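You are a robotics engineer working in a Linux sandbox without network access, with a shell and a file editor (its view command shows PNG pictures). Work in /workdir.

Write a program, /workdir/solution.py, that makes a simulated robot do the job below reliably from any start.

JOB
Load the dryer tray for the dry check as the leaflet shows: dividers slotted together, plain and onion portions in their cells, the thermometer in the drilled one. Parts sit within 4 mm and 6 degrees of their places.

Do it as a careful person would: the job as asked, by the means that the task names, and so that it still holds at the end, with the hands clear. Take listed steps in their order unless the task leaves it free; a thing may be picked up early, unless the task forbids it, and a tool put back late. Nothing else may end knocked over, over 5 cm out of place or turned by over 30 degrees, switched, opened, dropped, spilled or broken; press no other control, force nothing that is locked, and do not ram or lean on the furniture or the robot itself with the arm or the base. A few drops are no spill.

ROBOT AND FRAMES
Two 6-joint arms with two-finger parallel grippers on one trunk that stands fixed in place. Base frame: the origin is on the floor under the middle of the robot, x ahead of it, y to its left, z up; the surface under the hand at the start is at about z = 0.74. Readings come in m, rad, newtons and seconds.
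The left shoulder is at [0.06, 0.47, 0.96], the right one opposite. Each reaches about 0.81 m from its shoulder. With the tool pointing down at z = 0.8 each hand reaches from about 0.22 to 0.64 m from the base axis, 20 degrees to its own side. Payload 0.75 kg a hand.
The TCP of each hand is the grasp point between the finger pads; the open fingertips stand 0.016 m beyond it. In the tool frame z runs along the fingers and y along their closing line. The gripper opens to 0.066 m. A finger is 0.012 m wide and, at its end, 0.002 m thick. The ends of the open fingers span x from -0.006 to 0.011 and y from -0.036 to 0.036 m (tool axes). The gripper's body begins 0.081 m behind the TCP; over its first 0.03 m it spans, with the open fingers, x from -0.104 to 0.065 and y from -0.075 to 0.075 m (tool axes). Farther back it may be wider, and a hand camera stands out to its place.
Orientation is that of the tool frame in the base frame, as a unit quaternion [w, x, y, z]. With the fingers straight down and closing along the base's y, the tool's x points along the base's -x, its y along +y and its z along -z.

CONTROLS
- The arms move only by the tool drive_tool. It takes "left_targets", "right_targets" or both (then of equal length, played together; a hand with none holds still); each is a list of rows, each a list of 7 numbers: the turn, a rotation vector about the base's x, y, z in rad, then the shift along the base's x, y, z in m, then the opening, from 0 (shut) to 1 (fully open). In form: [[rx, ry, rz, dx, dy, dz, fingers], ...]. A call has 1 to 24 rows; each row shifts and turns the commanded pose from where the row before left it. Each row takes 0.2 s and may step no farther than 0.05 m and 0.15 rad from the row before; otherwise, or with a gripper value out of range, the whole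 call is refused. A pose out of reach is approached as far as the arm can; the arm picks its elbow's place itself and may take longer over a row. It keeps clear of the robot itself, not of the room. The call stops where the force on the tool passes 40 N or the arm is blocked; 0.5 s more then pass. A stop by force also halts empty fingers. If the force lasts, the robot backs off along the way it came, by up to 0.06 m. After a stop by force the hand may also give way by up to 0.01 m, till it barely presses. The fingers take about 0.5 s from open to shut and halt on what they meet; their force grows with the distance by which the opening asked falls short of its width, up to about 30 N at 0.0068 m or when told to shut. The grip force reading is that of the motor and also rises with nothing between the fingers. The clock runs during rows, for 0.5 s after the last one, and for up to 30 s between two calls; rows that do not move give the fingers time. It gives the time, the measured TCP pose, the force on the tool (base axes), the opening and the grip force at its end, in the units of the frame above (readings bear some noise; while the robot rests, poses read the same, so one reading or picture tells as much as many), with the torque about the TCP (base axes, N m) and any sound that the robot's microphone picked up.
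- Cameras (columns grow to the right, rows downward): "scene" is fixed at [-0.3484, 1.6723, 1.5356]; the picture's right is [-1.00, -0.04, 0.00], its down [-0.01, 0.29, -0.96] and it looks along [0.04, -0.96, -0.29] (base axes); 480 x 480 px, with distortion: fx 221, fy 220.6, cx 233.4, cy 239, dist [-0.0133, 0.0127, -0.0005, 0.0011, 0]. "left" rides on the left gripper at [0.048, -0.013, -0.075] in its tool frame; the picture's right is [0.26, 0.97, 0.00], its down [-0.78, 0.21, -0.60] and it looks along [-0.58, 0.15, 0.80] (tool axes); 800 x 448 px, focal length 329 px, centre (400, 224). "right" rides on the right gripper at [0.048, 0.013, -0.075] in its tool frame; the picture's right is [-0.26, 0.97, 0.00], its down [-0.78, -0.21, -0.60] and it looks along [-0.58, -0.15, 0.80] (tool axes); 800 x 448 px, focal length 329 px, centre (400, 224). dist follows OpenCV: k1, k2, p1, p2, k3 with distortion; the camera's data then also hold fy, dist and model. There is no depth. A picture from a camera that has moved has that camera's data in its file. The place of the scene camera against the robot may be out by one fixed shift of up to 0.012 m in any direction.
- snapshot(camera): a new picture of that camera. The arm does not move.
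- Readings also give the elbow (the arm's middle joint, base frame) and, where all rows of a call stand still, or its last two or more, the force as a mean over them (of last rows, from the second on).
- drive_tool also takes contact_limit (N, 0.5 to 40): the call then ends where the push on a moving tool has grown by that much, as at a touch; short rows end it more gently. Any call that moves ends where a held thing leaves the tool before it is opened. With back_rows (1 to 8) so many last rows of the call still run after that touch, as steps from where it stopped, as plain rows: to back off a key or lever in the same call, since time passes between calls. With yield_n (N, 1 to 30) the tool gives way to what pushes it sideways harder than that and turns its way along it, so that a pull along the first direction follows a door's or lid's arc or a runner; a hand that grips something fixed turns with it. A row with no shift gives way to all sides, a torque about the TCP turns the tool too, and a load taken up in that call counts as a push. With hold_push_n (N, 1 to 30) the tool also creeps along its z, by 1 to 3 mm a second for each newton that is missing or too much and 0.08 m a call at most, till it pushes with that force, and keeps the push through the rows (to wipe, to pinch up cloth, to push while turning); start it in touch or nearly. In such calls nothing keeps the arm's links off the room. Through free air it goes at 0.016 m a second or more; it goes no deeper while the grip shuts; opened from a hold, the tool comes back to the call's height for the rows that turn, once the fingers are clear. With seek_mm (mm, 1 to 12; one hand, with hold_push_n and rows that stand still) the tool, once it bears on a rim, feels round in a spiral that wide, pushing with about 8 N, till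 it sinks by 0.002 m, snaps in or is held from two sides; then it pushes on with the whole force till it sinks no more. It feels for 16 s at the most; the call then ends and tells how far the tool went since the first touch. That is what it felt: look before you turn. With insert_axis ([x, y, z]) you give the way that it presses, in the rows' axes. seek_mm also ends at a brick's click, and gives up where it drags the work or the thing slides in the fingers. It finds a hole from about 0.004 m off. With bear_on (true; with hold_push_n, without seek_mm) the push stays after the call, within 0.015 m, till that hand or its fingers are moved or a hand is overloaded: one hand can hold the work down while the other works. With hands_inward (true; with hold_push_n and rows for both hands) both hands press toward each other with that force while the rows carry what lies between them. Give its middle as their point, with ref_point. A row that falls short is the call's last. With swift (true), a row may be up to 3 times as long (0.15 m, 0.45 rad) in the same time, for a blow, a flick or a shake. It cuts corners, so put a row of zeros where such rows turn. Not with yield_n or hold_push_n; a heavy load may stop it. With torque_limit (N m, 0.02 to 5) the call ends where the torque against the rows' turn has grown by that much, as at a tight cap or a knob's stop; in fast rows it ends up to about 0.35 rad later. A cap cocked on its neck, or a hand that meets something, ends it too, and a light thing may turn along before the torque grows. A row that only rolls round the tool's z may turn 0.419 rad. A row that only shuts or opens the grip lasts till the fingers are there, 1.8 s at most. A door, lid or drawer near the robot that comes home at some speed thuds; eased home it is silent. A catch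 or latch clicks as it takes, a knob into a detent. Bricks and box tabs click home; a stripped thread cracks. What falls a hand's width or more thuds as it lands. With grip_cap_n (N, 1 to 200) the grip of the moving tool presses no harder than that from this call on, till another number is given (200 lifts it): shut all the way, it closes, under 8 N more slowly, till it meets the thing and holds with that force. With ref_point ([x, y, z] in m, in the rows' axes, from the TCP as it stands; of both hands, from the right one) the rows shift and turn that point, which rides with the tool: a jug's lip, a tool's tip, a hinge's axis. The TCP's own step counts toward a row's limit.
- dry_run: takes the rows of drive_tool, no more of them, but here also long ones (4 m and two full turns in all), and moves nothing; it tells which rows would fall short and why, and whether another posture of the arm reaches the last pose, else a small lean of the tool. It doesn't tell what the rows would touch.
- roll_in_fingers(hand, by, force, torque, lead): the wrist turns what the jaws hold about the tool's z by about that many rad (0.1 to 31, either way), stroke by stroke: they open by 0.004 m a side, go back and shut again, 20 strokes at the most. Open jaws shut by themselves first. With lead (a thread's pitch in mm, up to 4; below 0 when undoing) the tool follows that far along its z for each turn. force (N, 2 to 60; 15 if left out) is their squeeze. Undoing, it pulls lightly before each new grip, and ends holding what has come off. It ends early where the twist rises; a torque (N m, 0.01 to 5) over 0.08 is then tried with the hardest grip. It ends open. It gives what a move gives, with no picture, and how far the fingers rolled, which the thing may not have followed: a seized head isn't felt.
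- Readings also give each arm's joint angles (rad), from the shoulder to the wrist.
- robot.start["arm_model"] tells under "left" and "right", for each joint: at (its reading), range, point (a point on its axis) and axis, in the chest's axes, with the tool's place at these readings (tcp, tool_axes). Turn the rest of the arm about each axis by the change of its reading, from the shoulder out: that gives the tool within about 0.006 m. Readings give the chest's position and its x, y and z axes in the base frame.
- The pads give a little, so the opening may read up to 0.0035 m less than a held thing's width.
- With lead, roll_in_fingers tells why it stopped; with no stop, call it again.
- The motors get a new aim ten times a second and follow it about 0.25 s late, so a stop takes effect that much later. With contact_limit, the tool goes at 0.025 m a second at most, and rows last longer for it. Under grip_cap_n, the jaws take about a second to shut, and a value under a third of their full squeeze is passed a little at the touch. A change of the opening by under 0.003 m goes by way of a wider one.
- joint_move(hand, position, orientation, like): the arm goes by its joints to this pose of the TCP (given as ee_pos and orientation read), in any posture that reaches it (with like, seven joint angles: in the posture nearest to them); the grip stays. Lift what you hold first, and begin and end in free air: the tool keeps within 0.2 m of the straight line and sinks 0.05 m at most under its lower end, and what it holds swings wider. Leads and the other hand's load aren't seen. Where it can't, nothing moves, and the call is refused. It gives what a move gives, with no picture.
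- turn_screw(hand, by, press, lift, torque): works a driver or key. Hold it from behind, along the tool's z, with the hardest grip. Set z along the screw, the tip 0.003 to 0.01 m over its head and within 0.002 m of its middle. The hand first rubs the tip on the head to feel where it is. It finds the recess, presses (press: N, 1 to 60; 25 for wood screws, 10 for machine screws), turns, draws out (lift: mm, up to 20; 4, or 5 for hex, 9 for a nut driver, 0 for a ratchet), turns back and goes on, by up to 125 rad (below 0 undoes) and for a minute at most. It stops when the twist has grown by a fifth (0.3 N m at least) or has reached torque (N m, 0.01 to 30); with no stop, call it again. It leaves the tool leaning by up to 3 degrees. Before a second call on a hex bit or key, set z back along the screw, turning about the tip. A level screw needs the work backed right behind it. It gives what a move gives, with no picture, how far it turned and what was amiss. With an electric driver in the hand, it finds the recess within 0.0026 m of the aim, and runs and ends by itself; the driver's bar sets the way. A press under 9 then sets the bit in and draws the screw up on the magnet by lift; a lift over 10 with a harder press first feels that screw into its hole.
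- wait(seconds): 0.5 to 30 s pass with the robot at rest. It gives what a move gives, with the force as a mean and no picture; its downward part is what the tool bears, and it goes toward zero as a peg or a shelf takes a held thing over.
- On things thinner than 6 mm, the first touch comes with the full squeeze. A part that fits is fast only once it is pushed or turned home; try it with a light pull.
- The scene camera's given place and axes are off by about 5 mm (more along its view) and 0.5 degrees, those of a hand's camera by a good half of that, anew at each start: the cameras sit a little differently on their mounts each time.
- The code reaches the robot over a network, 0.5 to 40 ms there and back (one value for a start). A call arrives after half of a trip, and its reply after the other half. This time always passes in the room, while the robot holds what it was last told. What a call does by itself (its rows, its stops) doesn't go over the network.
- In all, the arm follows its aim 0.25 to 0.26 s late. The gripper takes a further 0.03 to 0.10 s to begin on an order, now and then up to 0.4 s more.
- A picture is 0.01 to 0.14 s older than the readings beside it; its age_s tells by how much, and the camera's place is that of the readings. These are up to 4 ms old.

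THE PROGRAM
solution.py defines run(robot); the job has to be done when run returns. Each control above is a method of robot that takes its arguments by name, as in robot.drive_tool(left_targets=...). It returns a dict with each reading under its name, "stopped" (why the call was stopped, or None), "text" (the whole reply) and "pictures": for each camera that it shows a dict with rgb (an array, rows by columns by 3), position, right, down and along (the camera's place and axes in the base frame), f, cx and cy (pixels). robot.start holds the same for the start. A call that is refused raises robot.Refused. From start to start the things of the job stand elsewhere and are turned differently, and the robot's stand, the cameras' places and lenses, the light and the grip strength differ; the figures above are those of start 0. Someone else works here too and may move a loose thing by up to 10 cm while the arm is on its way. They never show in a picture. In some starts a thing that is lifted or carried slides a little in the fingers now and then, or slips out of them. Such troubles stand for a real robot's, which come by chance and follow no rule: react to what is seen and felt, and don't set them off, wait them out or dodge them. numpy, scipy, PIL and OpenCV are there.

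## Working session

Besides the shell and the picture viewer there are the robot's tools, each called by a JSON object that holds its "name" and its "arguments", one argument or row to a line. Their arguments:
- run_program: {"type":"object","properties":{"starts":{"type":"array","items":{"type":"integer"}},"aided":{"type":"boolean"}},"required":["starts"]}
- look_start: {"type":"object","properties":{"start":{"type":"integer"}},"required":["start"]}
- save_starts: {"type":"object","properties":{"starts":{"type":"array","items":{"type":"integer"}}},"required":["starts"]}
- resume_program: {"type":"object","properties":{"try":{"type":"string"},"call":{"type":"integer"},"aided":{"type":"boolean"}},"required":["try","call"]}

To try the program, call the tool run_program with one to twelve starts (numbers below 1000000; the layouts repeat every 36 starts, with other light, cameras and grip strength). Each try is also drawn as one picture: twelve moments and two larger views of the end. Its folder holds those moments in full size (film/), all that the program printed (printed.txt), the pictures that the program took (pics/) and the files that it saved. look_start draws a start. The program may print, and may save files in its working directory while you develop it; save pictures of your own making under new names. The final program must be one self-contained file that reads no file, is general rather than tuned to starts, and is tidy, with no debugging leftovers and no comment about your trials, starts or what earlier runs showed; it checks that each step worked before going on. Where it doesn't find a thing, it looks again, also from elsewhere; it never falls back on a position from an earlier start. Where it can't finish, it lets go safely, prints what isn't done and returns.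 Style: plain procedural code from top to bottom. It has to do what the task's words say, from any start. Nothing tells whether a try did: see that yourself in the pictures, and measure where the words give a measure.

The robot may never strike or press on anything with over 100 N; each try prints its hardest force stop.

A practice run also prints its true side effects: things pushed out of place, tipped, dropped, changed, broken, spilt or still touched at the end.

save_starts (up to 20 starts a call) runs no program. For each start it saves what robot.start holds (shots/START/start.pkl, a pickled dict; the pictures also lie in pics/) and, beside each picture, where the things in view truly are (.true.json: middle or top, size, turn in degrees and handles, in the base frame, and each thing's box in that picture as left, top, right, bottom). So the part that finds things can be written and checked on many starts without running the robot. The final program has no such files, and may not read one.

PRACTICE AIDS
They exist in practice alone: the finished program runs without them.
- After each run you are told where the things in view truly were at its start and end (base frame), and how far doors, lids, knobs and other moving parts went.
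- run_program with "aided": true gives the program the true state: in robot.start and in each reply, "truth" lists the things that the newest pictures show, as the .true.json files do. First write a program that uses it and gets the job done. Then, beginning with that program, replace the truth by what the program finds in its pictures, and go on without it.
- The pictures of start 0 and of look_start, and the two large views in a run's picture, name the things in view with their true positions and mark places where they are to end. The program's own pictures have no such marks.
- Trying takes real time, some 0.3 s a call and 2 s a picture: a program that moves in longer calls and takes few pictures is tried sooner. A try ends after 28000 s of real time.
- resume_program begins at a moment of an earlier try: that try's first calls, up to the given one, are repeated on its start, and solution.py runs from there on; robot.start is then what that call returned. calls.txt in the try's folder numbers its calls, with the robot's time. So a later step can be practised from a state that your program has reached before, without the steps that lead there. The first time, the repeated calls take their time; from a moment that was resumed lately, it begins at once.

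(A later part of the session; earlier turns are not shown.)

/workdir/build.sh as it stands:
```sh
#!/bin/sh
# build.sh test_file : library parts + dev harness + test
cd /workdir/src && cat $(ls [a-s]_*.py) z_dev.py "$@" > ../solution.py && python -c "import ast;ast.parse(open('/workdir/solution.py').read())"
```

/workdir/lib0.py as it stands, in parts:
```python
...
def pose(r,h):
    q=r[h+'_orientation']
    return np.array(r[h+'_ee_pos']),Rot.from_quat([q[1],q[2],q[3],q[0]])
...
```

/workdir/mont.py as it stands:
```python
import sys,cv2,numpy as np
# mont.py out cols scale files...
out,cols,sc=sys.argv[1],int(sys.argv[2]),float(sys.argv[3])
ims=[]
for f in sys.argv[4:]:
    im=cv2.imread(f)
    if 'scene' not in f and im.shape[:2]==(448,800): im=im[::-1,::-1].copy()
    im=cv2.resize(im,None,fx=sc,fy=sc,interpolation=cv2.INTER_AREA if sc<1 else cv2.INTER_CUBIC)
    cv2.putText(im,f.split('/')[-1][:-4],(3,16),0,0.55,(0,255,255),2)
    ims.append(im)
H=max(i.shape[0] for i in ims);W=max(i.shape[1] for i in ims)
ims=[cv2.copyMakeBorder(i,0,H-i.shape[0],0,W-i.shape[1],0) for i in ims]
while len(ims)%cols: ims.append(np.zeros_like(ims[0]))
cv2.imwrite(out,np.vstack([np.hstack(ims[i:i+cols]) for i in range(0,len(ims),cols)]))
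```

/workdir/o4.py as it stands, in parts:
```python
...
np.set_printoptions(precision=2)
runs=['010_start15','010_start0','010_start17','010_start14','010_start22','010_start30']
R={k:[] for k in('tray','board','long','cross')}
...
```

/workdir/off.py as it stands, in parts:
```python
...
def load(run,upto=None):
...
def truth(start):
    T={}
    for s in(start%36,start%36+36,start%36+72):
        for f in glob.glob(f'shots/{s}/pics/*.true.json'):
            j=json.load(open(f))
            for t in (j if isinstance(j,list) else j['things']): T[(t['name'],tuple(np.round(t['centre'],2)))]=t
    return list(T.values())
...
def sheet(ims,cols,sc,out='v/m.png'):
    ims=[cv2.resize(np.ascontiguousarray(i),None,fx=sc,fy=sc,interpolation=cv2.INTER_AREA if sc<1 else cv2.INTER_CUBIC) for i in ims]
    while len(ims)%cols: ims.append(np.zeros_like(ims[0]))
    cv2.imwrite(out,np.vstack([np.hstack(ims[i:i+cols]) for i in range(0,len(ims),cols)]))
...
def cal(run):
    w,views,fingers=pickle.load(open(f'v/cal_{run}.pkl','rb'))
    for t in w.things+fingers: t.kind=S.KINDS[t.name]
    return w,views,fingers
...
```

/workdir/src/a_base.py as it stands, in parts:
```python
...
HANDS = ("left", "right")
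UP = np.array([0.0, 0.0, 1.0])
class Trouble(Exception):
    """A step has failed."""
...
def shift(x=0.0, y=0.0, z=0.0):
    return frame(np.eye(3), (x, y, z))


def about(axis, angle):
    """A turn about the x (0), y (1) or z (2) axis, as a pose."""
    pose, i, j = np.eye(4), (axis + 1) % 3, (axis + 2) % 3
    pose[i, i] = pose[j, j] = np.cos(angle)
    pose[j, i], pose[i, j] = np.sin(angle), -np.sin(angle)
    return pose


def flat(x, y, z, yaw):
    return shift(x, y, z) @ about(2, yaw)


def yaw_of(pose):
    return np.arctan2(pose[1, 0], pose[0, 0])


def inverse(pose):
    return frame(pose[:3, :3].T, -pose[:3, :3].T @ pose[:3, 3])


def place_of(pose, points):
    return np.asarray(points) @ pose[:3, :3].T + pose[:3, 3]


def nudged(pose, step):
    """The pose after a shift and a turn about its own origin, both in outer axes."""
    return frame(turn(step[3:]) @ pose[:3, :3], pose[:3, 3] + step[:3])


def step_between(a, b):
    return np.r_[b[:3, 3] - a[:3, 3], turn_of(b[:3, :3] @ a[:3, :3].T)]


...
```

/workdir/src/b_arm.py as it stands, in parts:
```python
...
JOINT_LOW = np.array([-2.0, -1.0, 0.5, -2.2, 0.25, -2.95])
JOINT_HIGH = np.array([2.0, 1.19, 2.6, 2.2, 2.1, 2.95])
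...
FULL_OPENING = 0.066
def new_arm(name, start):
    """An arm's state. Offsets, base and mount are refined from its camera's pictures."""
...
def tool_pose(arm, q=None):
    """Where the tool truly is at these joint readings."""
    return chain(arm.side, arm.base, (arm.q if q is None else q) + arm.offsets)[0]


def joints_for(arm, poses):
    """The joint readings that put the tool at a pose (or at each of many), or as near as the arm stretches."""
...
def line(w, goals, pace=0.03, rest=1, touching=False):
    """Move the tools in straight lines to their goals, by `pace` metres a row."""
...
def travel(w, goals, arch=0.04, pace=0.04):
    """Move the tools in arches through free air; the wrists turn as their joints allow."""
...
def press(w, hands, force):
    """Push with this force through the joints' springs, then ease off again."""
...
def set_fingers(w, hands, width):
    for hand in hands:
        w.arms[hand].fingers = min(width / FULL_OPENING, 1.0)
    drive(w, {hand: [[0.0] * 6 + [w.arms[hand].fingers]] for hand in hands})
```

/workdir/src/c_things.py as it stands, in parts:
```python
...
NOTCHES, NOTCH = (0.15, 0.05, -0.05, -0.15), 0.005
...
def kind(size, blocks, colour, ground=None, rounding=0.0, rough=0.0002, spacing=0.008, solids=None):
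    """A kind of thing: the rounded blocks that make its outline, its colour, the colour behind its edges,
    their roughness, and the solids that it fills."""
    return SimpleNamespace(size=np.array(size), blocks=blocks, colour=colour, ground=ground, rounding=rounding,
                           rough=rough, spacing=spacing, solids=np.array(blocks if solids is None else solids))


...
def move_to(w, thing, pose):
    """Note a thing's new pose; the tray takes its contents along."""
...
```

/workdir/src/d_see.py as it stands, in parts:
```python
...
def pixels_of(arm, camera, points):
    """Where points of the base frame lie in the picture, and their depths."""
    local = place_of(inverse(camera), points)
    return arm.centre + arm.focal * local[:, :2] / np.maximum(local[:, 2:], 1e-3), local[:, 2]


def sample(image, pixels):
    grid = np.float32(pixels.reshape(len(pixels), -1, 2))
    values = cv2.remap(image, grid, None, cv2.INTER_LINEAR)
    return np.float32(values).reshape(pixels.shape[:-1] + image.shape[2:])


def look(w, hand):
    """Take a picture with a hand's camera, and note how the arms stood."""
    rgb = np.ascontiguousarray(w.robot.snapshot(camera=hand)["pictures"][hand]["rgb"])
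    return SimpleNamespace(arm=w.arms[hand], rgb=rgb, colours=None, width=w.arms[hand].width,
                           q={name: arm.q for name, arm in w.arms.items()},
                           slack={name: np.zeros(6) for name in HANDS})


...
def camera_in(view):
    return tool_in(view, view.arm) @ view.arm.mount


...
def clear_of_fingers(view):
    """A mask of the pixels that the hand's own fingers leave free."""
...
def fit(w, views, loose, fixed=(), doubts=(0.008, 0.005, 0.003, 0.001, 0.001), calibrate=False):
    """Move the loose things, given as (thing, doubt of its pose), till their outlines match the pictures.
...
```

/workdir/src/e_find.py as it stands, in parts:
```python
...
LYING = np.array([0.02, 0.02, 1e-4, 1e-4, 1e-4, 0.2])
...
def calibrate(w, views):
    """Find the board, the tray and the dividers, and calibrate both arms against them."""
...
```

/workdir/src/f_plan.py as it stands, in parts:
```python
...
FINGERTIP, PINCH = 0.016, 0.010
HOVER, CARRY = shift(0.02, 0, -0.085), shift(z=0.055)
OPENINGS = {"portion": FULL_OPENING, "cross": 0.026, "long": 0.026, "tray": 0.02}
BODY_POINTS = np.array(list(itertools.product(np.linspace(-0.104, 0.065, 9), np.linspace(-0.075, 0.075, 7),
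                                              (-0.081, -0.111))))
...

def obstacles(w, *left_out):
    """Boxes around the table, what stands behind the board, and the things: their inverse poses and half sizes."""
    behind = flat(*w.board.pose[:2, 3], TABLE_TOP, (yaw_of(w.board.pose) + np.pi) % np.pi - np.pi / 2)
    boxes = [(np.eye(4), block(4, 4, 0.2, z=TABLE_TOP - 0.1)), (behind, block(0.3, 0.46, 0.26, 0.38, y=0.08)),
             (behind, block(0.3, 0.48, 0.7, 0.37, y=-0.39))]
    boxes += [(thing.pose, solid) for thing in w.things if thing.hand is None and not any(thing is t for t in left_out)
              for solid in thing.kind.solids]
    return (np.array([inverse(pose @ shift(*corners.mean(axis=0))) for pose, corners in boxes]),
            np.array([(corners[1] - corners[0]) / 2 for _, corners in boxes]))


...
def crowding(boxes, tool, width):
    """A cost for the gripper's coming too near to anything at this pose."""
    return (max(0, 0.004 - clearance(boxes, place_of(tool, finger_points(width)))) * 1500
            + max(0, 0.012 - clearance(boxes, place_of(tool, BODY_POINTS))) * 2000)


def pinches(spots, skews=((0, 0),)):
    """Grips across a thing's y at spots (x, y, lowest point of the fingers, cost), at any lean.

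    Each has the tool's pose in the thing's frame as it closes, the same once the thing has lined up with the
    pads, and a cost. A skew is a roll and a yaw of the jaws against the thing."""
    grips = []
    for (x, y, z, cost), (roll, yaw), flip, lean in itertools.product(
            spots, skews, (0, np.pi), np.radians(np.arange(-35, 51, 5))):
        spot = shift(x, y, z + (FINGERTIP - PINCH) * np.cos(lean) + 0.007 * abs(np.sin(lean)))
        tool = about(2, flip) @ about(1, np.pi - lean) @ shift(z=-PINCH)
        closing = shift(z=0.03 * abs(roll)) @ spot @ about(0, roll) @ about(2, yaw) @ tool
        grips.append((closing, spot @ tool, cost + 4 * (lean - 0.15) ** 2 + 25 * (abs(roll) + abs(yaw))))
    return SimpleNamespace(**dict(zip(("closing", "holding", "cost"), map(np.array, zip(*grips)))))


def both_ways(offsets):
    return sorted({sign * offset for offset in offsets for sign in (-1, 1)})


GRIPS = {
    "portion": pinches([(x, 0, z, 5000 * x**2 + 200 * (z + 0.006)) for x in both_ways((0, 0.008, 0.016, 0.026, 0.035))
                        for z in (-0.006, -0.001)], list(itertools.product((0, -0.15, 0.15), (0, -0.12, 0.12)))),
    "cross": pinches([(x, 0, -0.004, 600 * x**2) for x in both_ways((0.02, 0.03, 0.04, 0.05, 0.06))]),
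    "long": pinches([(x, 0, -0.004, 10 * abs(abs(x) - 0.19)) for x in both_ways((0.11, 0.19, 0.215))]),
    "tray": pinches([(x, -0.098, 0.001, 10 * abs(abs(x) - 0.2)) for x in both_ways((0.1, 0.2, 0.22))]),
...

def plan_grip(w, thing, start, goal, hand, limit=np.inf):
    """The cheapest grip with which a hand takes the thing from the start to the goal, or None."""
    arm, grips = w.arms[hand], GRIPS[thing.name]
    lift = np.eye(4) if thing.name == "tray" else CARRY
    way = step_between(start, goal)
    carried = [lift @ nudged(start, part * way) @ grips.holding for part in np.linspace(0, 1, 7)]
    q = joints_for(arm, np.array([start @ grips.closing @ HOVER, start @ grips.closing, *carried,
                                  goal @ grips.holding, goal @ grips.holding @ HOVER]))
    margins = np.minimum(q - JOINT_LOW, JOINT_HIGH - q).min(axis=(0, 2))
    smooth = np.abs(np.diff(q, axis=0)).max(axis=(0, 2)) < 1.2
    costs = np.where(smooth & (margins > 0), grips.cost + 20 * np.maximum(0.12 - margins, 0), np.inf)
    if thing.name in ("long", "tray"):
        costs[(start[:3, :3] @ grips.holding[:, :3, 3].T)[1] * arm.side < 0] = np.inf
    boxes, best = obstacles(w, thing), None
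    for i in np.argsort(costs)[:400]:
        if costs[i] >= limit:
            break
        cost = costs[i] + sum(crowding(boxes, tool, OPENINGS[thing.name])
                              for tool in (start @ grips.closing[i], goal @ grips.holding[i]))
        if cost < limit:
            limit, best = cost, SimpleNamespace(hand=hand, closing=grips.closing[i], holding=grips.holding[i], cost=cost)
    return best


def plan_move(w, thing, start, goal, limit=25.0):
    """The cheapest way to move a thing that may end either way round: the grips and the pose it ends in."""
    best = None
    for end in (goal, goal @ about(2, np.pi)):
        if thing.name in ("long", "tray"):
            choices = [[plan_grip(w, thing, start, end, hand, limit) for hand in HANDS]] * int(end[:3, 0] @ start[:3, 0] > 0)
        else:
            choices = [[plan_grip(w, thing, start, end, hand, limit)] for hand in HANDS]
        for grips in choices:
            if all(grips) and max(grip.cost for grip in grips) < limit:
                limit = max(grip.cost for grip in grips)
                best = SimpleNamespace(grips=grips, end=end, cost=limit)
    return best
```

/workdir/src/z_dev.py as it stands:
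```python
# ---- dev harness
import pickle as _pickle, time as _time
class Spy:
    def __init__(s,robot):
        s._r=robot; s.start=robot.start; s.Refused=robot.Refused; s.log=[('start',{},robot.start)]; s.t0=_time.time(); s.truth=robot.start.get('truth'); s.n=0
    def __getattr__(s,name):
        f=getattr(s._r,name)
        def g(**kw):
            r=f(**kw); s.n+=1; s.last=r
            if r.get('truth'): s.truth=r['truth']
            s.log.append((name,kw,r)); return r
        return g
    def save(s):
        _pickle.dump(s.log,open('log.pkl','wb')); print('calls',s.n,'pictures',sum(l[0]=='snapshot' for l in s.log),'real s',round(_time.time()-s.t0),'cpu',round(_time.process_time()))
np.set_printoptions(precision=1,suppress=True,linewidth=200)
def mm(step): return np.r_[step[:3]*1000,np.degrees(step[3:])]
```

```bash
cd /workdir && kill -- -$(cat /tmp/bash_jobs.1000/d1b1ce40ad49/pid) 2>/dev/null; head -c 900 /tmp/bash_jobs.1000/d1b1ce40ad49/stdout; echo; tail -5 /tmp/bash_jobs.1000/d1b1ce40ad49/stdout
python - <<'EOF'
p='src/f_plan.py';s=open(p).read()
a=s.index('def pinches');b=s.index('def both_ways')
s=s[:a]+'''def pinches(spots):
    """Grips across a thing's y at spots (x, y, lowest point of the fingers, cost) and at any lean:
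    the tool's poses in the thing's frame, and their costs."""
    tools, costs = [], []
    for (x, y, z, cost), flip, lean in itertools.product(spots, (0, np.pi), np.radians(np.arange(-35, 51, 5))):
        height = z + (FINGERTIP - PINCH) * np.cos(lean) + 0.007 * abs(np.sin(lean))
        tools.append(flat(x, y, height, flip) @ about(1, np.pi - lean) @ shift(z=-PINCH))
        costs.append(cost + 4 * (lean - 0.1) ** 2)
    return np.array(tools), np.array(costs)


'''+s[b:]
s=s.replace("for z in (-0.006, -0.001)], list(itertools.product((0, -0.15, 0.15), (0, -0.12, 0.12)))),","for z in (-0.006, -0.001)]),")
a=s.index('def plan_grip');b=s.index('def plan_move')
s=s[:a]+'''def plan_grip(w, thing, start, goal, hand, limit):
    """The cheapest grip with which a hand takes the thing from the start to the goal, or None."""
    arm, (tools, costs) = w.arms[hand], GRIPS[thing.name]
    lift = np.eye(4) if thing.name == "tray" else CARRY
    carried = [lift @ nudged(start, part * step_between(start, goal)) @ tools for part in np.linspace(0, 1, 7)]
    q = joints_for(arm, np.array([start @ tools @ HOVER, start @ tools, *carried, goal @ tools, goal @ tools @ HOVER]))
    margins = np.minimum(q - JOINT_LOW, JOINT_HIGH - q).min(axis=(0, 2))
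    usable = (margins > 0) & (np.abs(np.diff(q, axis=0)).max(axis=(0, 2)) < 1.2)
    if thing.name in TWO_HANDED:
        usable &= (tools[:, :3, 3] @ start[1, :3]) * arm.side > 0
    costs = np.where(usable, costs + 20 * np.maximum(0.12 - margins, 0), np.inf)
    boxes, best = obstacles(w, thing), None
    for i in np.argsort(costs)[:150]:
        if costs[i] >= limit:
            break
        cost = costs[i] + sum(crowding(boxes, pose @ tools[i], OPENINGS[thing.name]) for pose in (start, goal))
        if cost < limit:
            limit, best = cost, SimpleNamespace(hand=hand, tool=tools[i], cost=cost)
    return best


def plan_move(w, thing, start, goal, limit=25.0):
    """The cheapest way to move a thing that may end either way round: its grips by hand, end pose and cost."""
    best = None
    for end in (goal, goal @ about(2, np.pi)):
        if thing.name in TWO_HANDED:
            teams = [HANDS] if end[:3, 0] @ start[:3, 0] > 0 else []
        else:
            teams = [[hand] for hand in HANDS]
        for hands in teams:
            grips = [plan_grip(w, thing, start, end, hand, limit) for hand in hands]
            if all(grips):
                limit = max(grip.cost for grip in grips)
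                best = SimpleNamespace(thing=thing, grips={grip.hand: grip.tool for grip in grips}, end=end, cost=limit)
    return best


'''
s=s.replace('BODY_POINTS = ','TWO_HANDED = ("long", "tray")\nBODY_POINTS = ')
s=s.replace('''    boxes += [(thing.pose, solid) for thing in w.things if thing.hand is None and not any(thing is t for t in left_out)
              for solid in thing.kind.solids]
''','''    boxes += [(thing.pose, solid) for thing in w.things if thing is not left_out and thing.hand is None
              for solid in thing.kind.solids]
''').replace('def obstacles(w, *left_out):','def obstacles(w, left_out):')
open(p,'w').write(s)
EOF
cat > src/g_handle.py <<'EOF'
# ------------------------------------------------------------------ picking and placing

NUDGED = np.array([0.001, 0.001, 3e-4, 0.002, 0.002, 0.006])
SLID = np.array([0.003, 0.003, 1e-4, 1e-4, 1e-4, 0.008])
PLACED = np.array([0.005, 0.005, 0.004, 0.06, 0.06, 0.06])
HELD = np.array([0.004, 0.0006, 0.003, 0.012, 0.06, 0.012])
WIDTHS = {"portion": (0.05, 0.0615), "cross": (0.0, 0.006), "long": (0.0, 0.006), "tray": (0.0, 0.012)}


def parking(arm):
    return flat(0.3, 0.52 * arm.side, 0.95, 0) @ about(1, np.pi)


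def where(w, thing):
    return thing.pose if thing.hand is None else tool_pose(w.arms[thing.hand]) @ thing.pose


def observe(w, hands, thing, doubt, doubts=(0.008, 0.005, 0.003, 0.0015, 0.001)):
    """Look with these hands, and update the thing, the tray and its contents."""
    views = [look(w, hand) for hand in hands]
    others = [(other, SLID if other is w.tray else NUDGED) for other in w.things
              if other is not thing and (other is w.tray or other.in_tray)]
    w.measured = fit(w, views, [(thing, doubt)] + others, doubts=doubts)
    return views


def go_to(w, goals):
    """Take empty hands to these poses, and park a hand that is not needed."""
    goals = dict(goals)
    for hand, arm in w.arms.items():
        if hand not in goals and abs(tool_pose(arm)[1, 3] - parking(arm)[1, 3]) > 0.1:
            goals[hand] = parking(arm)
    travel(w, goals)


def raised(goals, height):
    return {hand: shift(z=height) @ goal for hand, goal in goals.items()}


def miss_of(w, goals):
    return max((goal[:3, 3] - tool_pose(w.arms[hand])[:3, 3] for hand, goal in goals.items()), key=np.linalg.norm)


def take_hold(w, plan):
    """Look at the thing from close by, then close the fingers on it."""
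    thing, hands = plan.thing, list(plan.grips)
    for hand in hands:
        w.arms[hand].fingers = 1.0
    go_to(w, {hand: thing.pose @ tool @ HOVER for hand, tool in plan.grips.items()})
    expected = thing.pose
    observe(w, hands, thing, SLID if thing is w.tray else LYING)
    note(w, "before", thing, step_between(expected, thing.pose))
    if thing.seen < 0.4:
        raise Trouble(f"the {thing.name} is not where it was")
    for hand in hands:
        w.arms[hand].fingers = OPENINGS[thing.name] / FULL_OPENING
    goals = {hand: thing.pose @ tool for hand, tool in plan.grips.items()}
    line(w, {hand: goal @ shift(z=-0.036) for hand, goal in goals.items()}, 0.02)
    for short in (0.021, 0.006, 0):
        line(w, {hand: goal @ shift(z=-short) for hand, goal in goals.items()}, 0.008, touching=short < 0.02)
        note(w, "down", thing, miss_of(w, {hand: goal @ shift(z=-short) for hand, goal in goals.items()}))
        if np.linalg.norm(miss_of(w, goals)) > short + 0.005:
            raise Trouble(f"the fingers are held up on their way to the {thing.name}")
    set_fingers(w, hands, 0)
    note(w, "shut", thing, miss_of(w, goals))
    check_grip(w, plan)


def check_grip(w, plan):
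    low, high = WIDTHS[plan.thing.name]
    if not all(low <= w.arms[hand].width <= high for hand in plan.grips):
        raise Trouble(f"the {plan.thing.name} is not in the fingers")


def tools_for(w, plan, pose):
    """The poses of the hands that put the thing, as they now hold it, at this pose."""
    change = pose @ inverse(where(w, plan.thing))
    return {hand: change @ tool_pose(w.arms[hand]) for hand in plan.grips}


def let_go(w, plan):
    thing, hands = plan.thing, list(plan.grips)
    thing.pose, thing.hand = where(w, thing), None
    set_fingers(w, hands, OPENINGS[thing.name])
    tools = {hand: tool_pose(w.arms[hand]) for hand in hands}
    line(w, {hand: tool @ shift(z=-0.035) for hand, tool in tools.items()}, 0.015, rest=0)
    for hand in hands:
        w.arms[hand].fingers = 1.0
    line(w, {hand: tool @ HOVER for hand, tool in tools.items()}, rest=3)


def carry(w, plan, in_tray):
    """Pick a thing up and set it down at the plan's end, which rides with the tray if it lies in it."""
    thing, hands = plan.thing, list(plan.grips)
    on_tray = inverse(w.tray.pose) @ plan.end
    goal = lambda: w.tray.pose @ on_tray if in_tray else plan.end
    take_hold(w, plan)
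    thing.pose, thing.hand, thing.in_tray = inverse(tool_pose(w.arms[hands[0]])) @ thing.pose, hands[0], False
    line(w, tools_for(w, plan, CARRY @ where(w, thing)), 0.015)
    note(w, "lifted", thing)
    check_grip(w, plan)
    line(w, tools_for(w, plan, CARRY @ goal()), 0.025, rest=0)
    line(w, tools_for(w, plan, shift(z=0.034) @ goal()), 0.01, rest=2)
    check_grip(w, plan)
    held = thing.pose
    observe(w, hands, thing, HELD)
    note(w, "held", thing, step_between(held, thing.pose))
    goals = tools_for(w, plan, goal())
    for height in (0.024, 0.019, 0.012, 0.004, -0.001):
        line(w, raised(goals, height), 0.008, touching=height < 0.018)
        note(w, "lower", thing, miss_of(w, raised(goals, height)))
    press(w, hands, -3 * UP)
    note(w, "pressed", thing, miss_of(w, goals))
    let_go(w, plan)
    thing.in_tray = in_tray
    observe(w, hands, thing, PLACED)
    note(w, "placed", thing, step_between(goal(), thing.pose))


def slide_tray(w, goal):
    """Slide the tray over the board with both hands on its near rim."""
    plan = plan_move(w, w.tray, w.tray.pose, goal)
    if plan is None:
        raise Trouble("the tray's rim is out of reach")
    take_hold(w, plan)
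    goals = tools_for(w, plan, goal)
    line(w, goals, 0.008)
    note(w, "slid", w.tray, miss_of(w, goals))
    for _ in range(3):
        if np.linalg.norm(miss_of(w, goals)[:2]) > 0.0015:
            line(w, goals, 0.004, touching=True)
            note(w, "slid", w.tray, miss_of(w, goals))
    move_to(w, w.tray, goal)
    let_go(w, plan)
    observe(w, HANDS, w.tray, LYING, (0.015, 0.008, 0.004, 0.002, 0.001))
    note(w, "slid to", w.tray, step_between(goal, w.tray.pose))


EOF
cat >> src/z_dev.py <<'EOF'
_NAMES={'long':'long','cross':'cross','portion':'portion','tray':'tray','thermometer':'thermom'}
def true_of(w,thing):
    T=[x for x in (w.robot.truth or []) if _NAMES[thing.name] in x['name']]
    if not T: return None
    return min(T,key=lambda x:np.linalg.norm(np.array(x['centre'])-where(w,thing)[:3,3]))
def note(w,what,thing,v=None):
    t=''
    if what in('before','held','placed','slid to'):
        w.robot.marks.append((what,thing.name,[(f.view.rgb,f.pixels,f.normals*(f.gaps/f.scale)[:,None]) for f in w.measured]))
        t='seen %.2f'%thing.seen
        x,tr=true_of(w,thing),true_of(w,w.tray)
        if x and tr:
            a=inverse(flat(*tr['centre'],np.radians(tr['yaw'])))@flat(*x['centre'],np.radians(x['yaw']));b=inverse(w.tray.pose)@where(w,thing)
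            if thing is w.tray: a=flat(*tr['centre'],np.radians(tr['yaw']));b=thing.pose
            t+=f" true {a[:3,3]*1000} {np.degrees(yaw_of(a)):.0f} t{x['tilt']} est {b[:3,3]*1000} {np.degrees(yaw_of(b)):.1f}"
    if what in('shut','lifted'): t='w '+' '.join('%.1f'%(a.width*1000) for a in w.arms.values())+' F '+' '.join('%.0f'%w.robot.last[h+'_grip_force'] for h in HANDS)
    print(w.robot.n,what,thing.name,'' if v is None else mm(v) if len(v)==6 else v*1000,t)
def save_marks(w):
    for i,(what,name,M) in enumerate(w.robot.marks):
        ims={}
        for rgb,p,d in M:
            im=ims.setdefault(id(rgb),np.ascontiguousarray(rgb[:,:,::-1]))
            for a,b in zip(p,d): cv2.line(im,tuple(np.round(a*16).astype(int)),tuple(np.round((a+b*3)*16).astype(int)),(0,255,255),1,cv2.LINE_AA,4)
        for j,im in enumerate(ims.values()):
            im=np.ascontiguousarray(im[::-1,::-1]);cv2.putText(im,f'{i} {what} {name}',(5,20),0,0.7,(255,255,255),2);cv2.imwrite(f'mark{i:03d}_{j}.jpg',im)
EOF
sed -i "s/s.truth=robot.start.get('truth'); s.n=0/s.truth=robot.start.get('truth'); s.n=0; s.marks=[]/" src/z_dev.py
cat > src/t_div.py <<'EOF'
SURVEY = [(0.30, 0.33, 0.98, 0, -5), (0.36, 0.54, 0.98, 0, -5), (0.55, 0.54, 0.96, 0, 0), (0.54, 0.33, 0.96, 0, 0),
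          (0.52, 0.40, 0.93, -100, -10), (0.45, 0.24, 0.87, -85, 20), (0.37, 0.15, 0.85, -15, 25), (0.47, 0.16, 0.92, 0, -10),
          (0.40, 0.14, 0.88, 85, -15), (0.42, 0.30, 0.94, 50, 10)]
def desc(p):
    return ' '.join('%s lean%d off%d yaw%d'%(h,round(np.degrees(np.arcsin(np.clip(-g[2,0],-1,1)))),place_of(g,(0,0,.01))[0]*1000,np.degrees(yaw_of(p.end@g@about(1,np.pi)))) for h,g in p.grips.items())+' cost %.1f'%p.cost
def run(robot):
    robot=Spy(robot)
    w=SimpleNamespace(robot=robot,arms={h:new_arm(h,robot.start) for h in HANDS},things=[])
    try:
        views=[]
        for x,y,z,yaw,lean in SURVEY:
            travel(w,{h:flat(x,y*a.side,z,np.radians(yaw)*a.side)@about(1,np.pi-np.radians(lean)) for h,a in w.arms.items()},0)
            views+=[look(w,h) for h in HANDS]
        calibrate(w,views)
        long=[t for t in w.things if t.name=='long'][0]
        p=plan_move(w,long,long.pose,w.tray.pose@shift(z=-0.0005));print(desc(p))
        carry(w,p,True)
        slide_tray(w,shift(-0.06)@w.tray.pose)
        for n in NOTCHES[:2]:
            P=[plan_move(w,t,t.pose,long.pose@flat(n,0,0,np.pi/2)) for t in w.things if t.name=='cross' and not t.in_tray]
            p=min((p for p in P if p),key=lambda p:p.cost);print(desc(p))
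            carry(w,p,True)
    except Trouble as e: print('TROUBLE',e)
    finally:
        save_marks(w);robot.save()
EOF
./build.sh t_div.py
```

```text
0 [0.579, -0.03] gap22 l5/190/0 r0/20/0 r0/20/0 l-20/20/1 l0/20/0 | l10/0/0 l10/0/0 l10/0/0 l10/0/0 | r15/0/0 r10/0/0 r10/0/0 r10/0/0 r15/0/0 | r30/0/1 |
1 [0.578, 0.02] gap4 l0/190/0 r0/20/0 r-15/20/1 l-5/20/0 l0/20/0 | l10/0/0 l10/0/0 l10/0/0 l10/0/0 [0.41,0.42,-3:l10/0/0] | r30/0/1 r10/0/0 r10/0/0 r10/0/0 r15/0/0 | r15/0/0 |
2 [0.536, 0.027] gap20 l10/190/1 r0/20/0 r5/20/1 l0/20/0 l0/20/0 | l10/0/0 l10/0/0 l10/0/0 l10/0/0 | r35/0/1 r10/0/0 r5/0/0 r15/0/0 r15/0/0 | - [0.61,-0.43,73:r-30/0/12] |
3 [0.579, 0.07] gap22 l0/190/1 r0/20/0 l-20/20/1 l0/20/0 l0/20/0 | l10/0/0 l10/0/0 l10/0/0 - [0.72,0.42,96:-] | r40/8/4 r20/0/0 r15/0/0 r5/0/0 r15/0/0 | r-20/8/1 |
4 [0.578, 0.02] gap-24 l0/190/0 r0/20/0 r-15/20/1 l-5/20/0 l0/20/0 | l10/0/0 l10/0/0 l10/0/0 l10/0/0 | r30/0/1 r10/0/0 r10/0/0 r0/0/0 r10/0/1 | r15/0/0 |
5 [0.529, 0.02] gap-11 l0/190/0 r0/20/0 r-5/20/0 l0/20/0 l0/20/0 | l10/0/0 l10/0
31 [0.528, 0.02] gap-15 l0/190/0 r15/30/1 r15/30/1 l0/20/0 l0/20/0 | l10/0/0 l10/0/0 l5/0/0 l20/0/4 | r30/0/1 r10/0/0 r10/0/0 r10/0/0 r15/0/0 | r-30/8/2 |
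32 [0.528, 0.02] gap20 l0/190/0 r0/20/0 r0/20/0 l0/20/0 l0/20/0 | l10/0/0 l10/0/0 l10/0/0 l5/0/0 | r30/0/1 r10/0/0 r10/0/0 r10/0/0 r15/0/0 | r10/0/0 |
33 [0.579, -0.03] gap-13 l5/190/0 r0/20/0 r0/20/0 l-20/20/1 l0/20/0 | l10/0/0 l10/0/0 l10/0/0 l10/8/2 | r15/0/0 r10/0/0 r10/0/0 r-30/16/3 | r20/0/0 |
34 [0.578, -0.03] gap-25 l5/190/0 r0/20/0 r0/20/0 l-20/20/1 l0/20/0 | l10/0/0 l10/0/0 l10/0/0 l40/16/4 | r15/0/0 r10/0/0 r10/0/0 r5/0/0 r15/0/0 | - [0.67,-0.53,128:r-35/16/8] |
35 [0.579, -0.08] gap22 l-15/215/1 r0/20/0 r0/20/0 r-15/20/1 l-5/20/0 | l20/0/0 l10/0/0 l10/0/0 l10/0/0 | r10/0/0 r10/0/0 r10/0/0 r10/0/0 r10/0/0 | r25/0/0 |
```

{"name": "run_program", "arguments": {
  "starts": [1],
  "aided": true
}}

```text
start 1: the program ran to its end; ended at 155 s after 101 calls; force stops 0; side effects: bt cross0 is still touched; bt cross0 does not stay where it was left; picture: runs/011_start1/film.png
truly, at the start (base frame, m): dryer tray middle [0.579, 0.02, 0.758], turned -90.0 degrees; long divider middle [0.431, 0.02, 0.756], turned -90.0 degrees; cross divider middle [0.348, 0.135, 0.756], turned -90.0 degrees; cross divider middle [0.348, -0.095, 0.756], turned -90.0 degrees; cross divider middle [0.388, 0.135, 0.756], turned -90.0 degrees; cross divider middle [0.388, -0.095, 0.756], turned -90.0 degrees; plain beef portion middle [0.331, 0.331, 0.759], turned -86.0 degrees; plain beef portion middle [0.406, 0.425, 0.759], turned -3.0 degrees; plain beef portion middle [0.449, 0.54, 0.751], turned -1.0 degrees; plain beef portion middle [0.565, 0.509, 0.755], turned -69.0 degrees; onion beef portion middle [0.386, -0.295, 0.759], turned 3.0 degrees; onion beef portion middle [0.345, -0.452, 0.756], turned -74.0 degrees; onion beef portion middle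 [0.448, -0.507, 0.751], turned -105.0 degrees; onion beef portion middle [0.507, -0.36, 0.759], turned 99.0 degrees; onion beef portion middle [0.626, -0.295, 0.759], turned 3.0 degrees; drilled onion portion middle [0.623, -0.424, 0.759], turned -178.0 degrees
truly, at the end (base frame, m): dryer tray middle [0.524, 0.021, 0.758], turned -89.0 degrees; long divider middle [0.527, 0.022, 0.759], turned -89.0 degrees; cross divider middle [0.462, 0.192, 0.807], turned 40.0 degrees; cross divider middle [0.348, -0.095, 0.756], turned -90.0 degrees; cross divider middle [0.388, 0.135, 0.756], turned -90.0 degrees; cross divider middle [0.388, -0.095, 0.756], turned -90.0 degrees; plain beef portion middle [0.331, 0.331, 0.759], turned -86.0 degrees; plain beef portion middle [0.406, 0.425, 0.759], turned -3.0 degrees; plain beef portion middle [0.449, 0.54, 0.751], turned -1.0 degrees; plain beef portion middle [0.565, 0.509, 0.755], turned -69.0 degrees; onion beef portion middle [0.386, -0.295, 0.759], turned 3.0 degrees; onion beef portion middle [0.345, -0.452, 0.756], turned -74.0 degrees; onion beef portion middle [0.448, -0.507, 0.751], turned -105.0 degrees; onion beef portion middle [0.507, -0.36, 0.759], turned 99.0 degrees; onion beef portion middle [0.626, -0.295, 0.759], turned 3.0 degrees; drilled onion portion middle [0.623, -0.424, 0.759], turned -178.0 degrees
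left lean5 off190 yaw-89 right lean10 off-215 yaw90 cost 0.5
34 before long [ 0.8  0.6  0.  -0.  -0.   0.1] seen 0.96 true [  -0. -148.   -2.] 0 t0 est [  -0.6 -147.    -2.8] -180.0
36 down long [ 0.8  0.5 -0.7] 
37 down long [-0.9 -1.2  1.7] 
38 down long [0.8 0.6 2.2] 
39 shut long [0.8 0.7 2.6] w 1.9 1.8 F 24 23
40 lifted long  w 1.9 1.8 F 23 23
44 held long [ 2.5  0.7 -1.5 -0.4  0.1  0. ] seen 0.86 true [-2.  0. 34.] 0 t1 est [-2.5 -0.2 33.5] 179.7
45 lower long [ 1.  -0.3  0.3] 
46 lower long [-0.8  0.4 -1.8] 
47 lower long [0.7 0.5 1. ] 
48 lower long [0.4 0.3 2. ] 
49 lower long [-1.9 -0.2 -3.4] 
51 pressed long [-2.1 -0.4 -2.2] 
56 placed long [ 1.9 -1.1  2.6  0.2 -0.  -0. ] seen 0.94 true [1. 2. 1.] 0 t0 est [1.2 1.9 2.1] 180.0
60 before tray [-0.9  0.7 -0.  -0.  -0.   0.2] seen 0.64 true [580.  20. 758.] -90 t0 est [585.5  23.9 758.8] -89.1
62 down tray [ 1.2 -1.   2.9] 
63 down tray [ 0.2 -1.6 -2.9] 
64 down tray [-2.5  0.4 -2.8] 
65 shut tray [-2.4  0.4 -2.7] w 6.8 5.7 F 23 23
66 slid tray [-2.2 -0.8 -0.4] 
67 slid tray [-0.7  0.  -1.6] 
72 slid to tray [ 3.1  0.8  0.   0.  -0.   0.6] seen 0.84 true [524.  21. 758.] -89 t0 est [529.6  24.  758.8] -88.8
left lean5 off20 yaw1 cost 0.2
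75 before cross [ 0.8 -1.2 -0.  -0.  -0.   0.1] seen 0.98 true [-117.1 -174.    -2. ] -1 t0 est [-115.4 -173.7   -2.8] 179.5
77 down cross [ 0.3  0.9 -0.6] 
78 down cross [ 0.1 -0.8 -0.6] 
79 down cross [-0.5  0.9 -0.2] 
80 shut cross [-1.6  1.8 -0.2] w 1.8 66.1 F 24 0
81 lifted cross  w 1.8 66.1 F 23 0
84 held cross [-1.4  0.9 -3.3  0.1  0.9  0.3] seen 0.44 true [-148.9  -47.4   39. ] 90 t1 est [-146.8   -0.3   40.8] -89.9
85 lower cross [-0.  -1.2  0.3] 
86 lower cross [ 0.1 -0.  -1.5] 
87 lower cross [-1.   1.5 -2.9] 
88 lower cross [-2.6  1.5 -5.4] 
89 lower cross [ -3.7   1.9 -10.2] 
91 pressed cross [-4.5  2.2 -9.3] 
95 placed cross [ 7.  -0.6 10.5  2.4 -0.7 -0.2] seen 0.57 true [-148.7  -40.4   13. ] 90 t6 est [-147.6    8.5   12.8] -90.3
left lean10 off20 yaw0 cost 0.3
97 before cross [ 0.8 -1.   0.  -0.  -0.  -0. ] seen 0.90 true [-116.4 -134.    -2. ] -1 t0 est [-115.6 -134.1   -2.8] 179.4
99 down cross [1.7 0.8 0. ] 
100 down cross [ 0.1  2.1 -0.6] 
101 down cross [-1.7  1.7 -5.8] 
TROUBLE the fingers are held up on their way to the cross
calls 101 pictures 34 real s 189 cpu 36
```

```bash
cd /workdir && ls runs/011_start1/mark* | wc -l; python mont.py v/m.png 3 0.66 runs/011_start1/mark00[1-9]*.jpg
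```

```text
14
```

View /workdir/v/m.png

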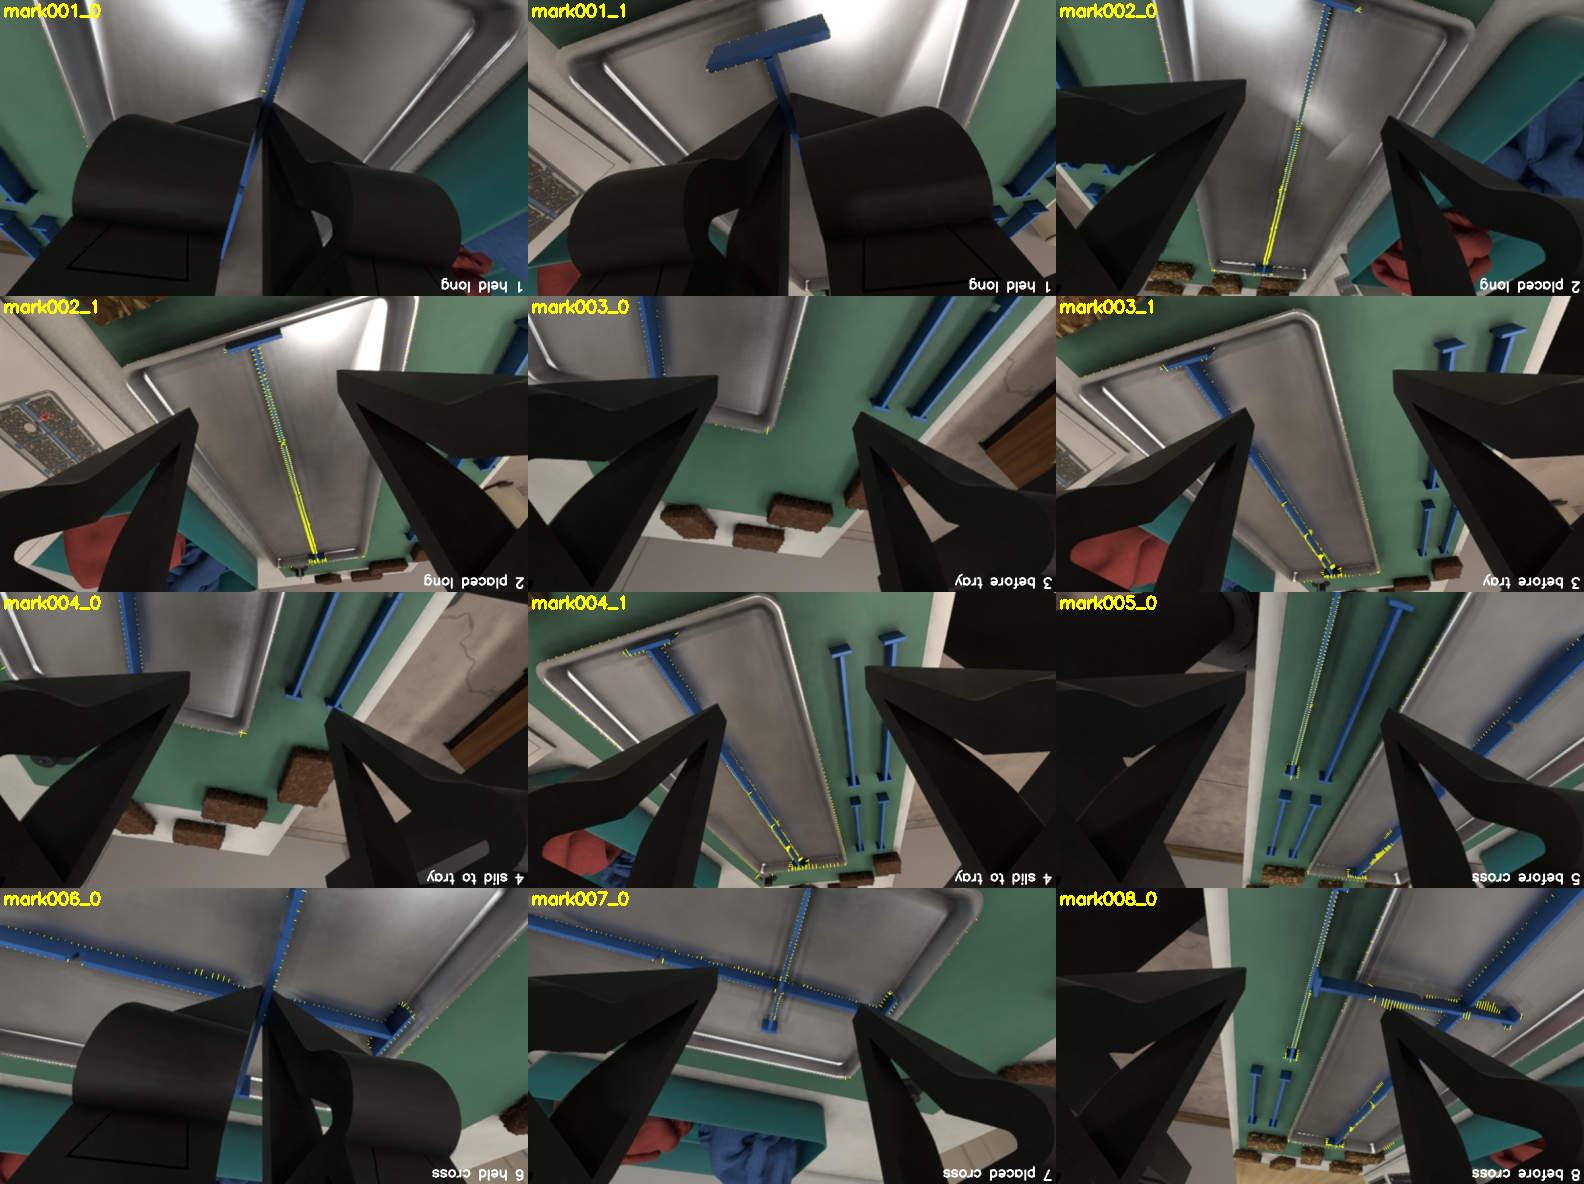

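```bash
cd /workdir && python - <<'EOF'
import pickle,numpy as np
L=pickle.load(open('runs/011_start1/log.pkl','rb'))
for i in range(72,86):
    n,kw,r=L[i];T=r.get('truth') or []
    print(i,n,r.get('t'),np.round(r.get('left_ee_pos',[]),3),[(x['centre'],x['yaw']) for x in T if 'cross' in x['name'] and x['centre'][1]>0.08])
print(L[80][2]['text'][:1500])
EOF
```

```text
72 snapshot None [] [([0.348, 0.135, 0.756], -90.0), ([0.388, 0.135, 0.756], -90.0)]
73 drive_tool 116.2 [0.357 0.187 0.891] [([0.348, 0.135, 0.756], -90.0), ([0.388, 0.135, 0.756], -90.0)]
74 drive_tool 118.0 [0.347 0.186 0.85 ] [([0.348, 0.135, 0.756], -90.0), ([0.388, 0.135, 0.756], -90.0)]
75 snapshot None [] [([0.348, 0.135, 0.756], -90.0), ([0.388, 0.135, 0.756], -90.0)]
76 drive_tool 119.8 [0.351 0.162 0.806] [([0.346, 0.184, 0.756], -90.0), ([0.388, 0.135, 0.756], -90.0)]
77 drive_tool 121.3 [0.349 0.158 0.79 ] [([0.346, 0.184, 0.756], -90.0), ([0.388, 0.135, 0.756], -90.0)]
78 drive_tool 122.4 [0.349 0.159 0.775] [([0.346, 0.184, 0.756], -90.0), ([0.388, 0.135, 0.756], -90.0)]
79 drive_tool 123.4 [0.35  0.156 0.769] [([0.346, 0.184, 0.756], -90.0), ([0.388, 0.135, 0.756], -90.0)]
80 drive_tool 124.3 [0.351 0.156 0.769] [([0.349, 0.184, 0.757], -89.0), ([0.388, 0.135, 0.756], -90.0)]
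81 drive_tool 126.0 [0.35  0.156 0.823] [([0.349, 0.184, 0.812], -89.0), ([0.388, 0.135, 0.756], -90.0)]
82 drive_tool 130.0 [0.505 0.172 0.828] [([0.474, 0.169, 0.817], 1.0), ([0.388, 0.135, 0.756], -90.0)]
83 drive_tool 131.7 [0.504 0.172 0.808] [([0.474, 0.169, 0.797], 1.0), ([0.388, 0.135, 0.756], -90.0)]
84 snapshot None [] [([0.474, 0.169, 0.797], 1.0), ([0.388, 0.135, 0.756], -90.0)]
85 drive_tool 133.3 [0.506 0.175 0.793] [([0.476, 0.171, 0.782], 2.0), ([0.388, 0.135, 0.756], -90.0)]
t: 124.3
left_ee_pos: [0.351, 0.1556, 0.7689]
left_orientation: [0.028, 0.68, 0.732, -0.043]
left_force: [-3.0, 2.7, 6.4]
left_mean force: [-4.13, 4.75, 5.6]
left_ft_torque: [0.52, 0.35, 0.04]
left_grip_width: 0.0018
left_grip_force: 23.7
left_joint angles: [0.785, 0.553, 0.0, 1.822, 0.129, 0.712, -0.808]
left_elbow: [0.2086, 0.3237, 1.1843]
right_ee_pos: [0.288, -0.5138, 0.9445]
right_orientation: [-0.023, 0.042, 0.998, 0.033]
right_force: [-0.2, 1.5, 4.9]
right_mean force: [-0.4, 0.82, 4.68]
right_ft_torque: [0.04, 0.26, 0.02]
right_grip_width: 0.0661
right_grip_force: 0.1
right_joint angles: [-0.237, -0.298, 0.0, 2.283, 0.059, 1.215, -0.178]
right_elbow: [0.0296, -0.4632, 1.2651]
left joints allow a turn about the tool's z of: [2.269, -3.84]
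chest position: [0.0002, 0.0001, 0.96]
chest axes: [[1.0, 0.0, 0.0], [0.0, 1.0, 0.0], [0.0, 0.0, 1.0]]
```

```bash
cd /workdir && cat > o8.py <<'EOF'
from off import *
np.set_printoptions(precision=2)
def patches(w,views,t):
    xs,ys=np.meshgrid(np.arange(-36,37)/1000,np.arange(-20,21)/1000);pts=S.place_of(t.pose,np.c_[xs.ravel(),ys.ravel(),np.full(xs.size,.011)])
    out=[]
    for v in views:
        cam=S.camera_in(v);p,d=S.pixels_of(v.arm,cam,pts);p=np.where(d[:,None]>.03,p,-9).reshape(*xs.shape,2)
        free=S.sample(S.clear_of_fingers(v),p)>250
        sight=cam[:3,3]-t.pose[:3,3]
        q=free.mean()*free[13:28,29:44].all()*sight[2]/np.linalg.norm(sight)**3
        out.append((q,(S.sample(v.rgb,p)+4)*v.arm.gains,free))
    return sorted(out,key=lambda o:-o[0])
rows=[]
for run in ['010_start15','010_start0','010_start17','010_start14','010_start22','010_start30']:
    w,views,fingers=cal(run);T=truth(int(run.split('start')[1]));line=[]
    for t in w.things:
        if t.name!='portion': continue
        x=min((x for x in T if 'portion' in x['name']),key=lambda x:np.linalg.norm(np.array(x['centre'])-t.pose[:3,3]))
        q,im,free=patches(w,views,t)[0]
        med=np.median(im[free],0);g=im[...,1]
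        line.append((x['name'][0],q,np.log(med[0]/med[1]),np.log(np.percentile(g[free],97)/med[1]),cv2.blur(g,(5,5))[17:24,33:40].min()/med[1],im))
    line.sort(key=lambda l:l[0])
    print(run,' '.join('%s%.0f:%.2f,%.2f,%.2f'%l[:5] for l in line))
    rows+=[np.uint8(np.clip(l[5]*1.6,0,255))[:,:,::-1] for l in line]
sheet(rows,10,2)
EOF
python o8.py
```

```text
010_start15 d11:0.30,0.59,0.09 o12:0.28,0.55,1.07 o16:0.28,0.58,1.05 o14:0.27,0.57,1.09 o13:0.29,0.57,1.01 o7:0.26,0.47,1.06 p13:0.34,0.25,0.96 p12:0.35,0.25,0.95 p6:0.34,0.20,0.90 p4:0.34,0.21,0.94
010_start0 d8:0.28,0.65,0.09 o10:0.26,0.66,1.08 o13:0.26,0.64,1.05 o9:0.26,0.63,1.02 o13:0.26,0.64,1.04 o7:0.26,0.60,1.06 p12:0.35,0.21,0.94 p10:0.34,0.20,0.93 p12:0.34,0.21,0.91 p0:0.19,0.53,0.85
010_start17 d9:0.26,0.62,0.10 o14:0.25,0.63,1.06 o10:0.25,0.60,1.05 o11:0.24,0.61,1.08 o13:0.25,0.64,1.04 o12:0.26,0.60,1.03 p9:0.34,0.24,0.93 p8:0.35,0.25,0.95 p9:0.35,0.25,0.97 p15:0.33,0.24,0.92
010_start14 d7:0.28,0.56,0.11 o11:0.28,0.59,1.04 o20:0.27,0.59,1.02 o13:0.28,0.59,1.04 o12:0.27,0.57,1.03 o6:0.26,0.51,1.05 p9:0.33,0.18,0.94 p14:0.34,0.21,0.87 p14:0.33,0.19,0.94 p11:0.34,0.22,0.93
010_start22 d11:0.28,0.73,0.10 o11:0.27,0.71,1.02 o22:0.27,0.68,1.04 o9:0.27,0.71,0.98 o9:0.28,0.70,1.07 o14:0.27,0.70,1.02 p9:0.34,0.25,0.93 p10:0.34,0.26,0.92 p14:0.33,0.24,0.93 p11:0.33,0.23,0.94
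010_start30 d14:0.27,0.60,0.09 o10:0.25,0.57,1.06 o12:0.26,0.59,1.08 o10:0.26,0.60,1.06 o10:0.25,0.61,1.01 o12:0.25,0.63,1.05 p8:0.33,0.21,0.93 p11:0.34,0.23,0.94 p13:0.34,0.23,0.94 p12:0.33,0.22,0.94
```

View /workdir/v/m.png

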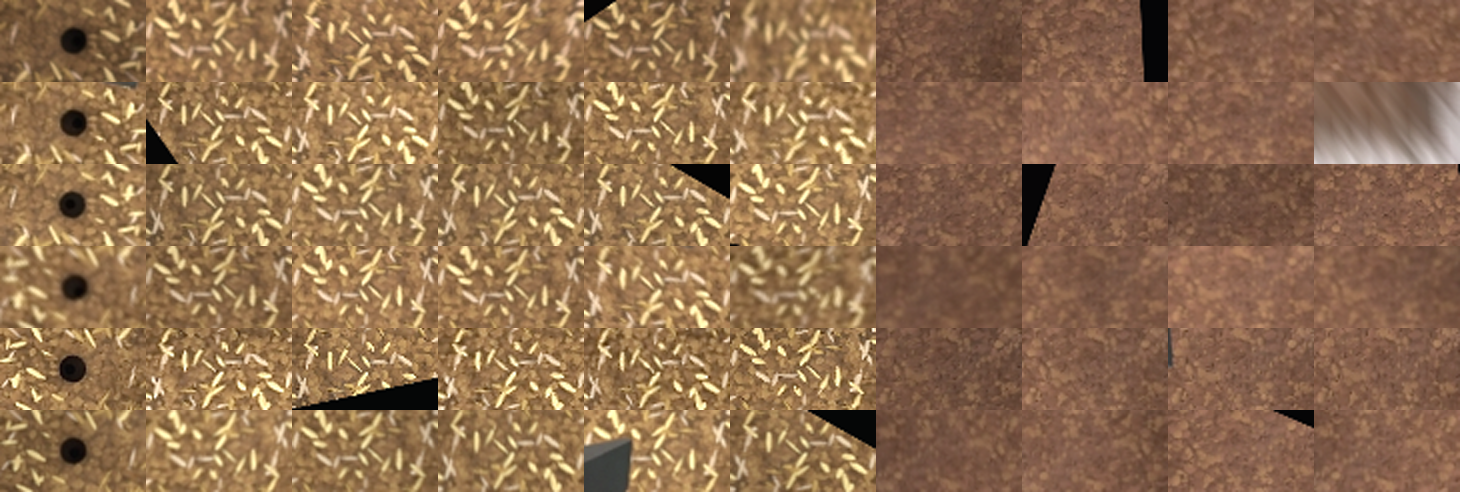

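```bash
cd /workdir && cat > o9.py <<'EOF'
from off import *
pos={0:(.734,.383,.76),22:(.58,.386,.763),30:(.674,.321,.749)}
rows=[]
for s in(0,14,15,17,22,30):
    w,views,fingers=cal(f'010_start{s}')
    vs=[v for v in views if v.arm.name=='left']
    area=np.array([[.25,.15],[.9,.72]]);c=.001
    xs,ys=np.meshgrid(*[np.arange(l,h,c) for l,h in area.T]);pts=np.c_[xs.ravel(),ys.ravel(),np.full(xs.size,.752)]
    best=np.zeros(xs.shape);im=np.zeros(xs.shape+(3,));cnt=np.zeros(xs.shape)
    for v in vs:
        cam=S.camera_in(v);p,d=S.pixels_of(v.arm,cam,pts);p=np.where(d[:,None]>.03,p,-9).reshape(*xs.shape,2)
        r=np.linalg.norm(pts-cam[:3,3],axis=1).reshape(xs.shape);q=(S.sample(S.clear_of_fingers(v),p)>250)*(cam[2,3]-.75)/r**3
        s_=q>best;im[s_]=(S.sample(v.rgb,p)*v.arm.gains)[s_];best=np.maximum(best,q)
    rows.append(np.uint8(np.clip(im,0,255)).transpose(1,0,2)[::-1,::-1,::-1])
sheet(rows,3,0.9)
EOF
python o9.py
```

```text
(no output)
```

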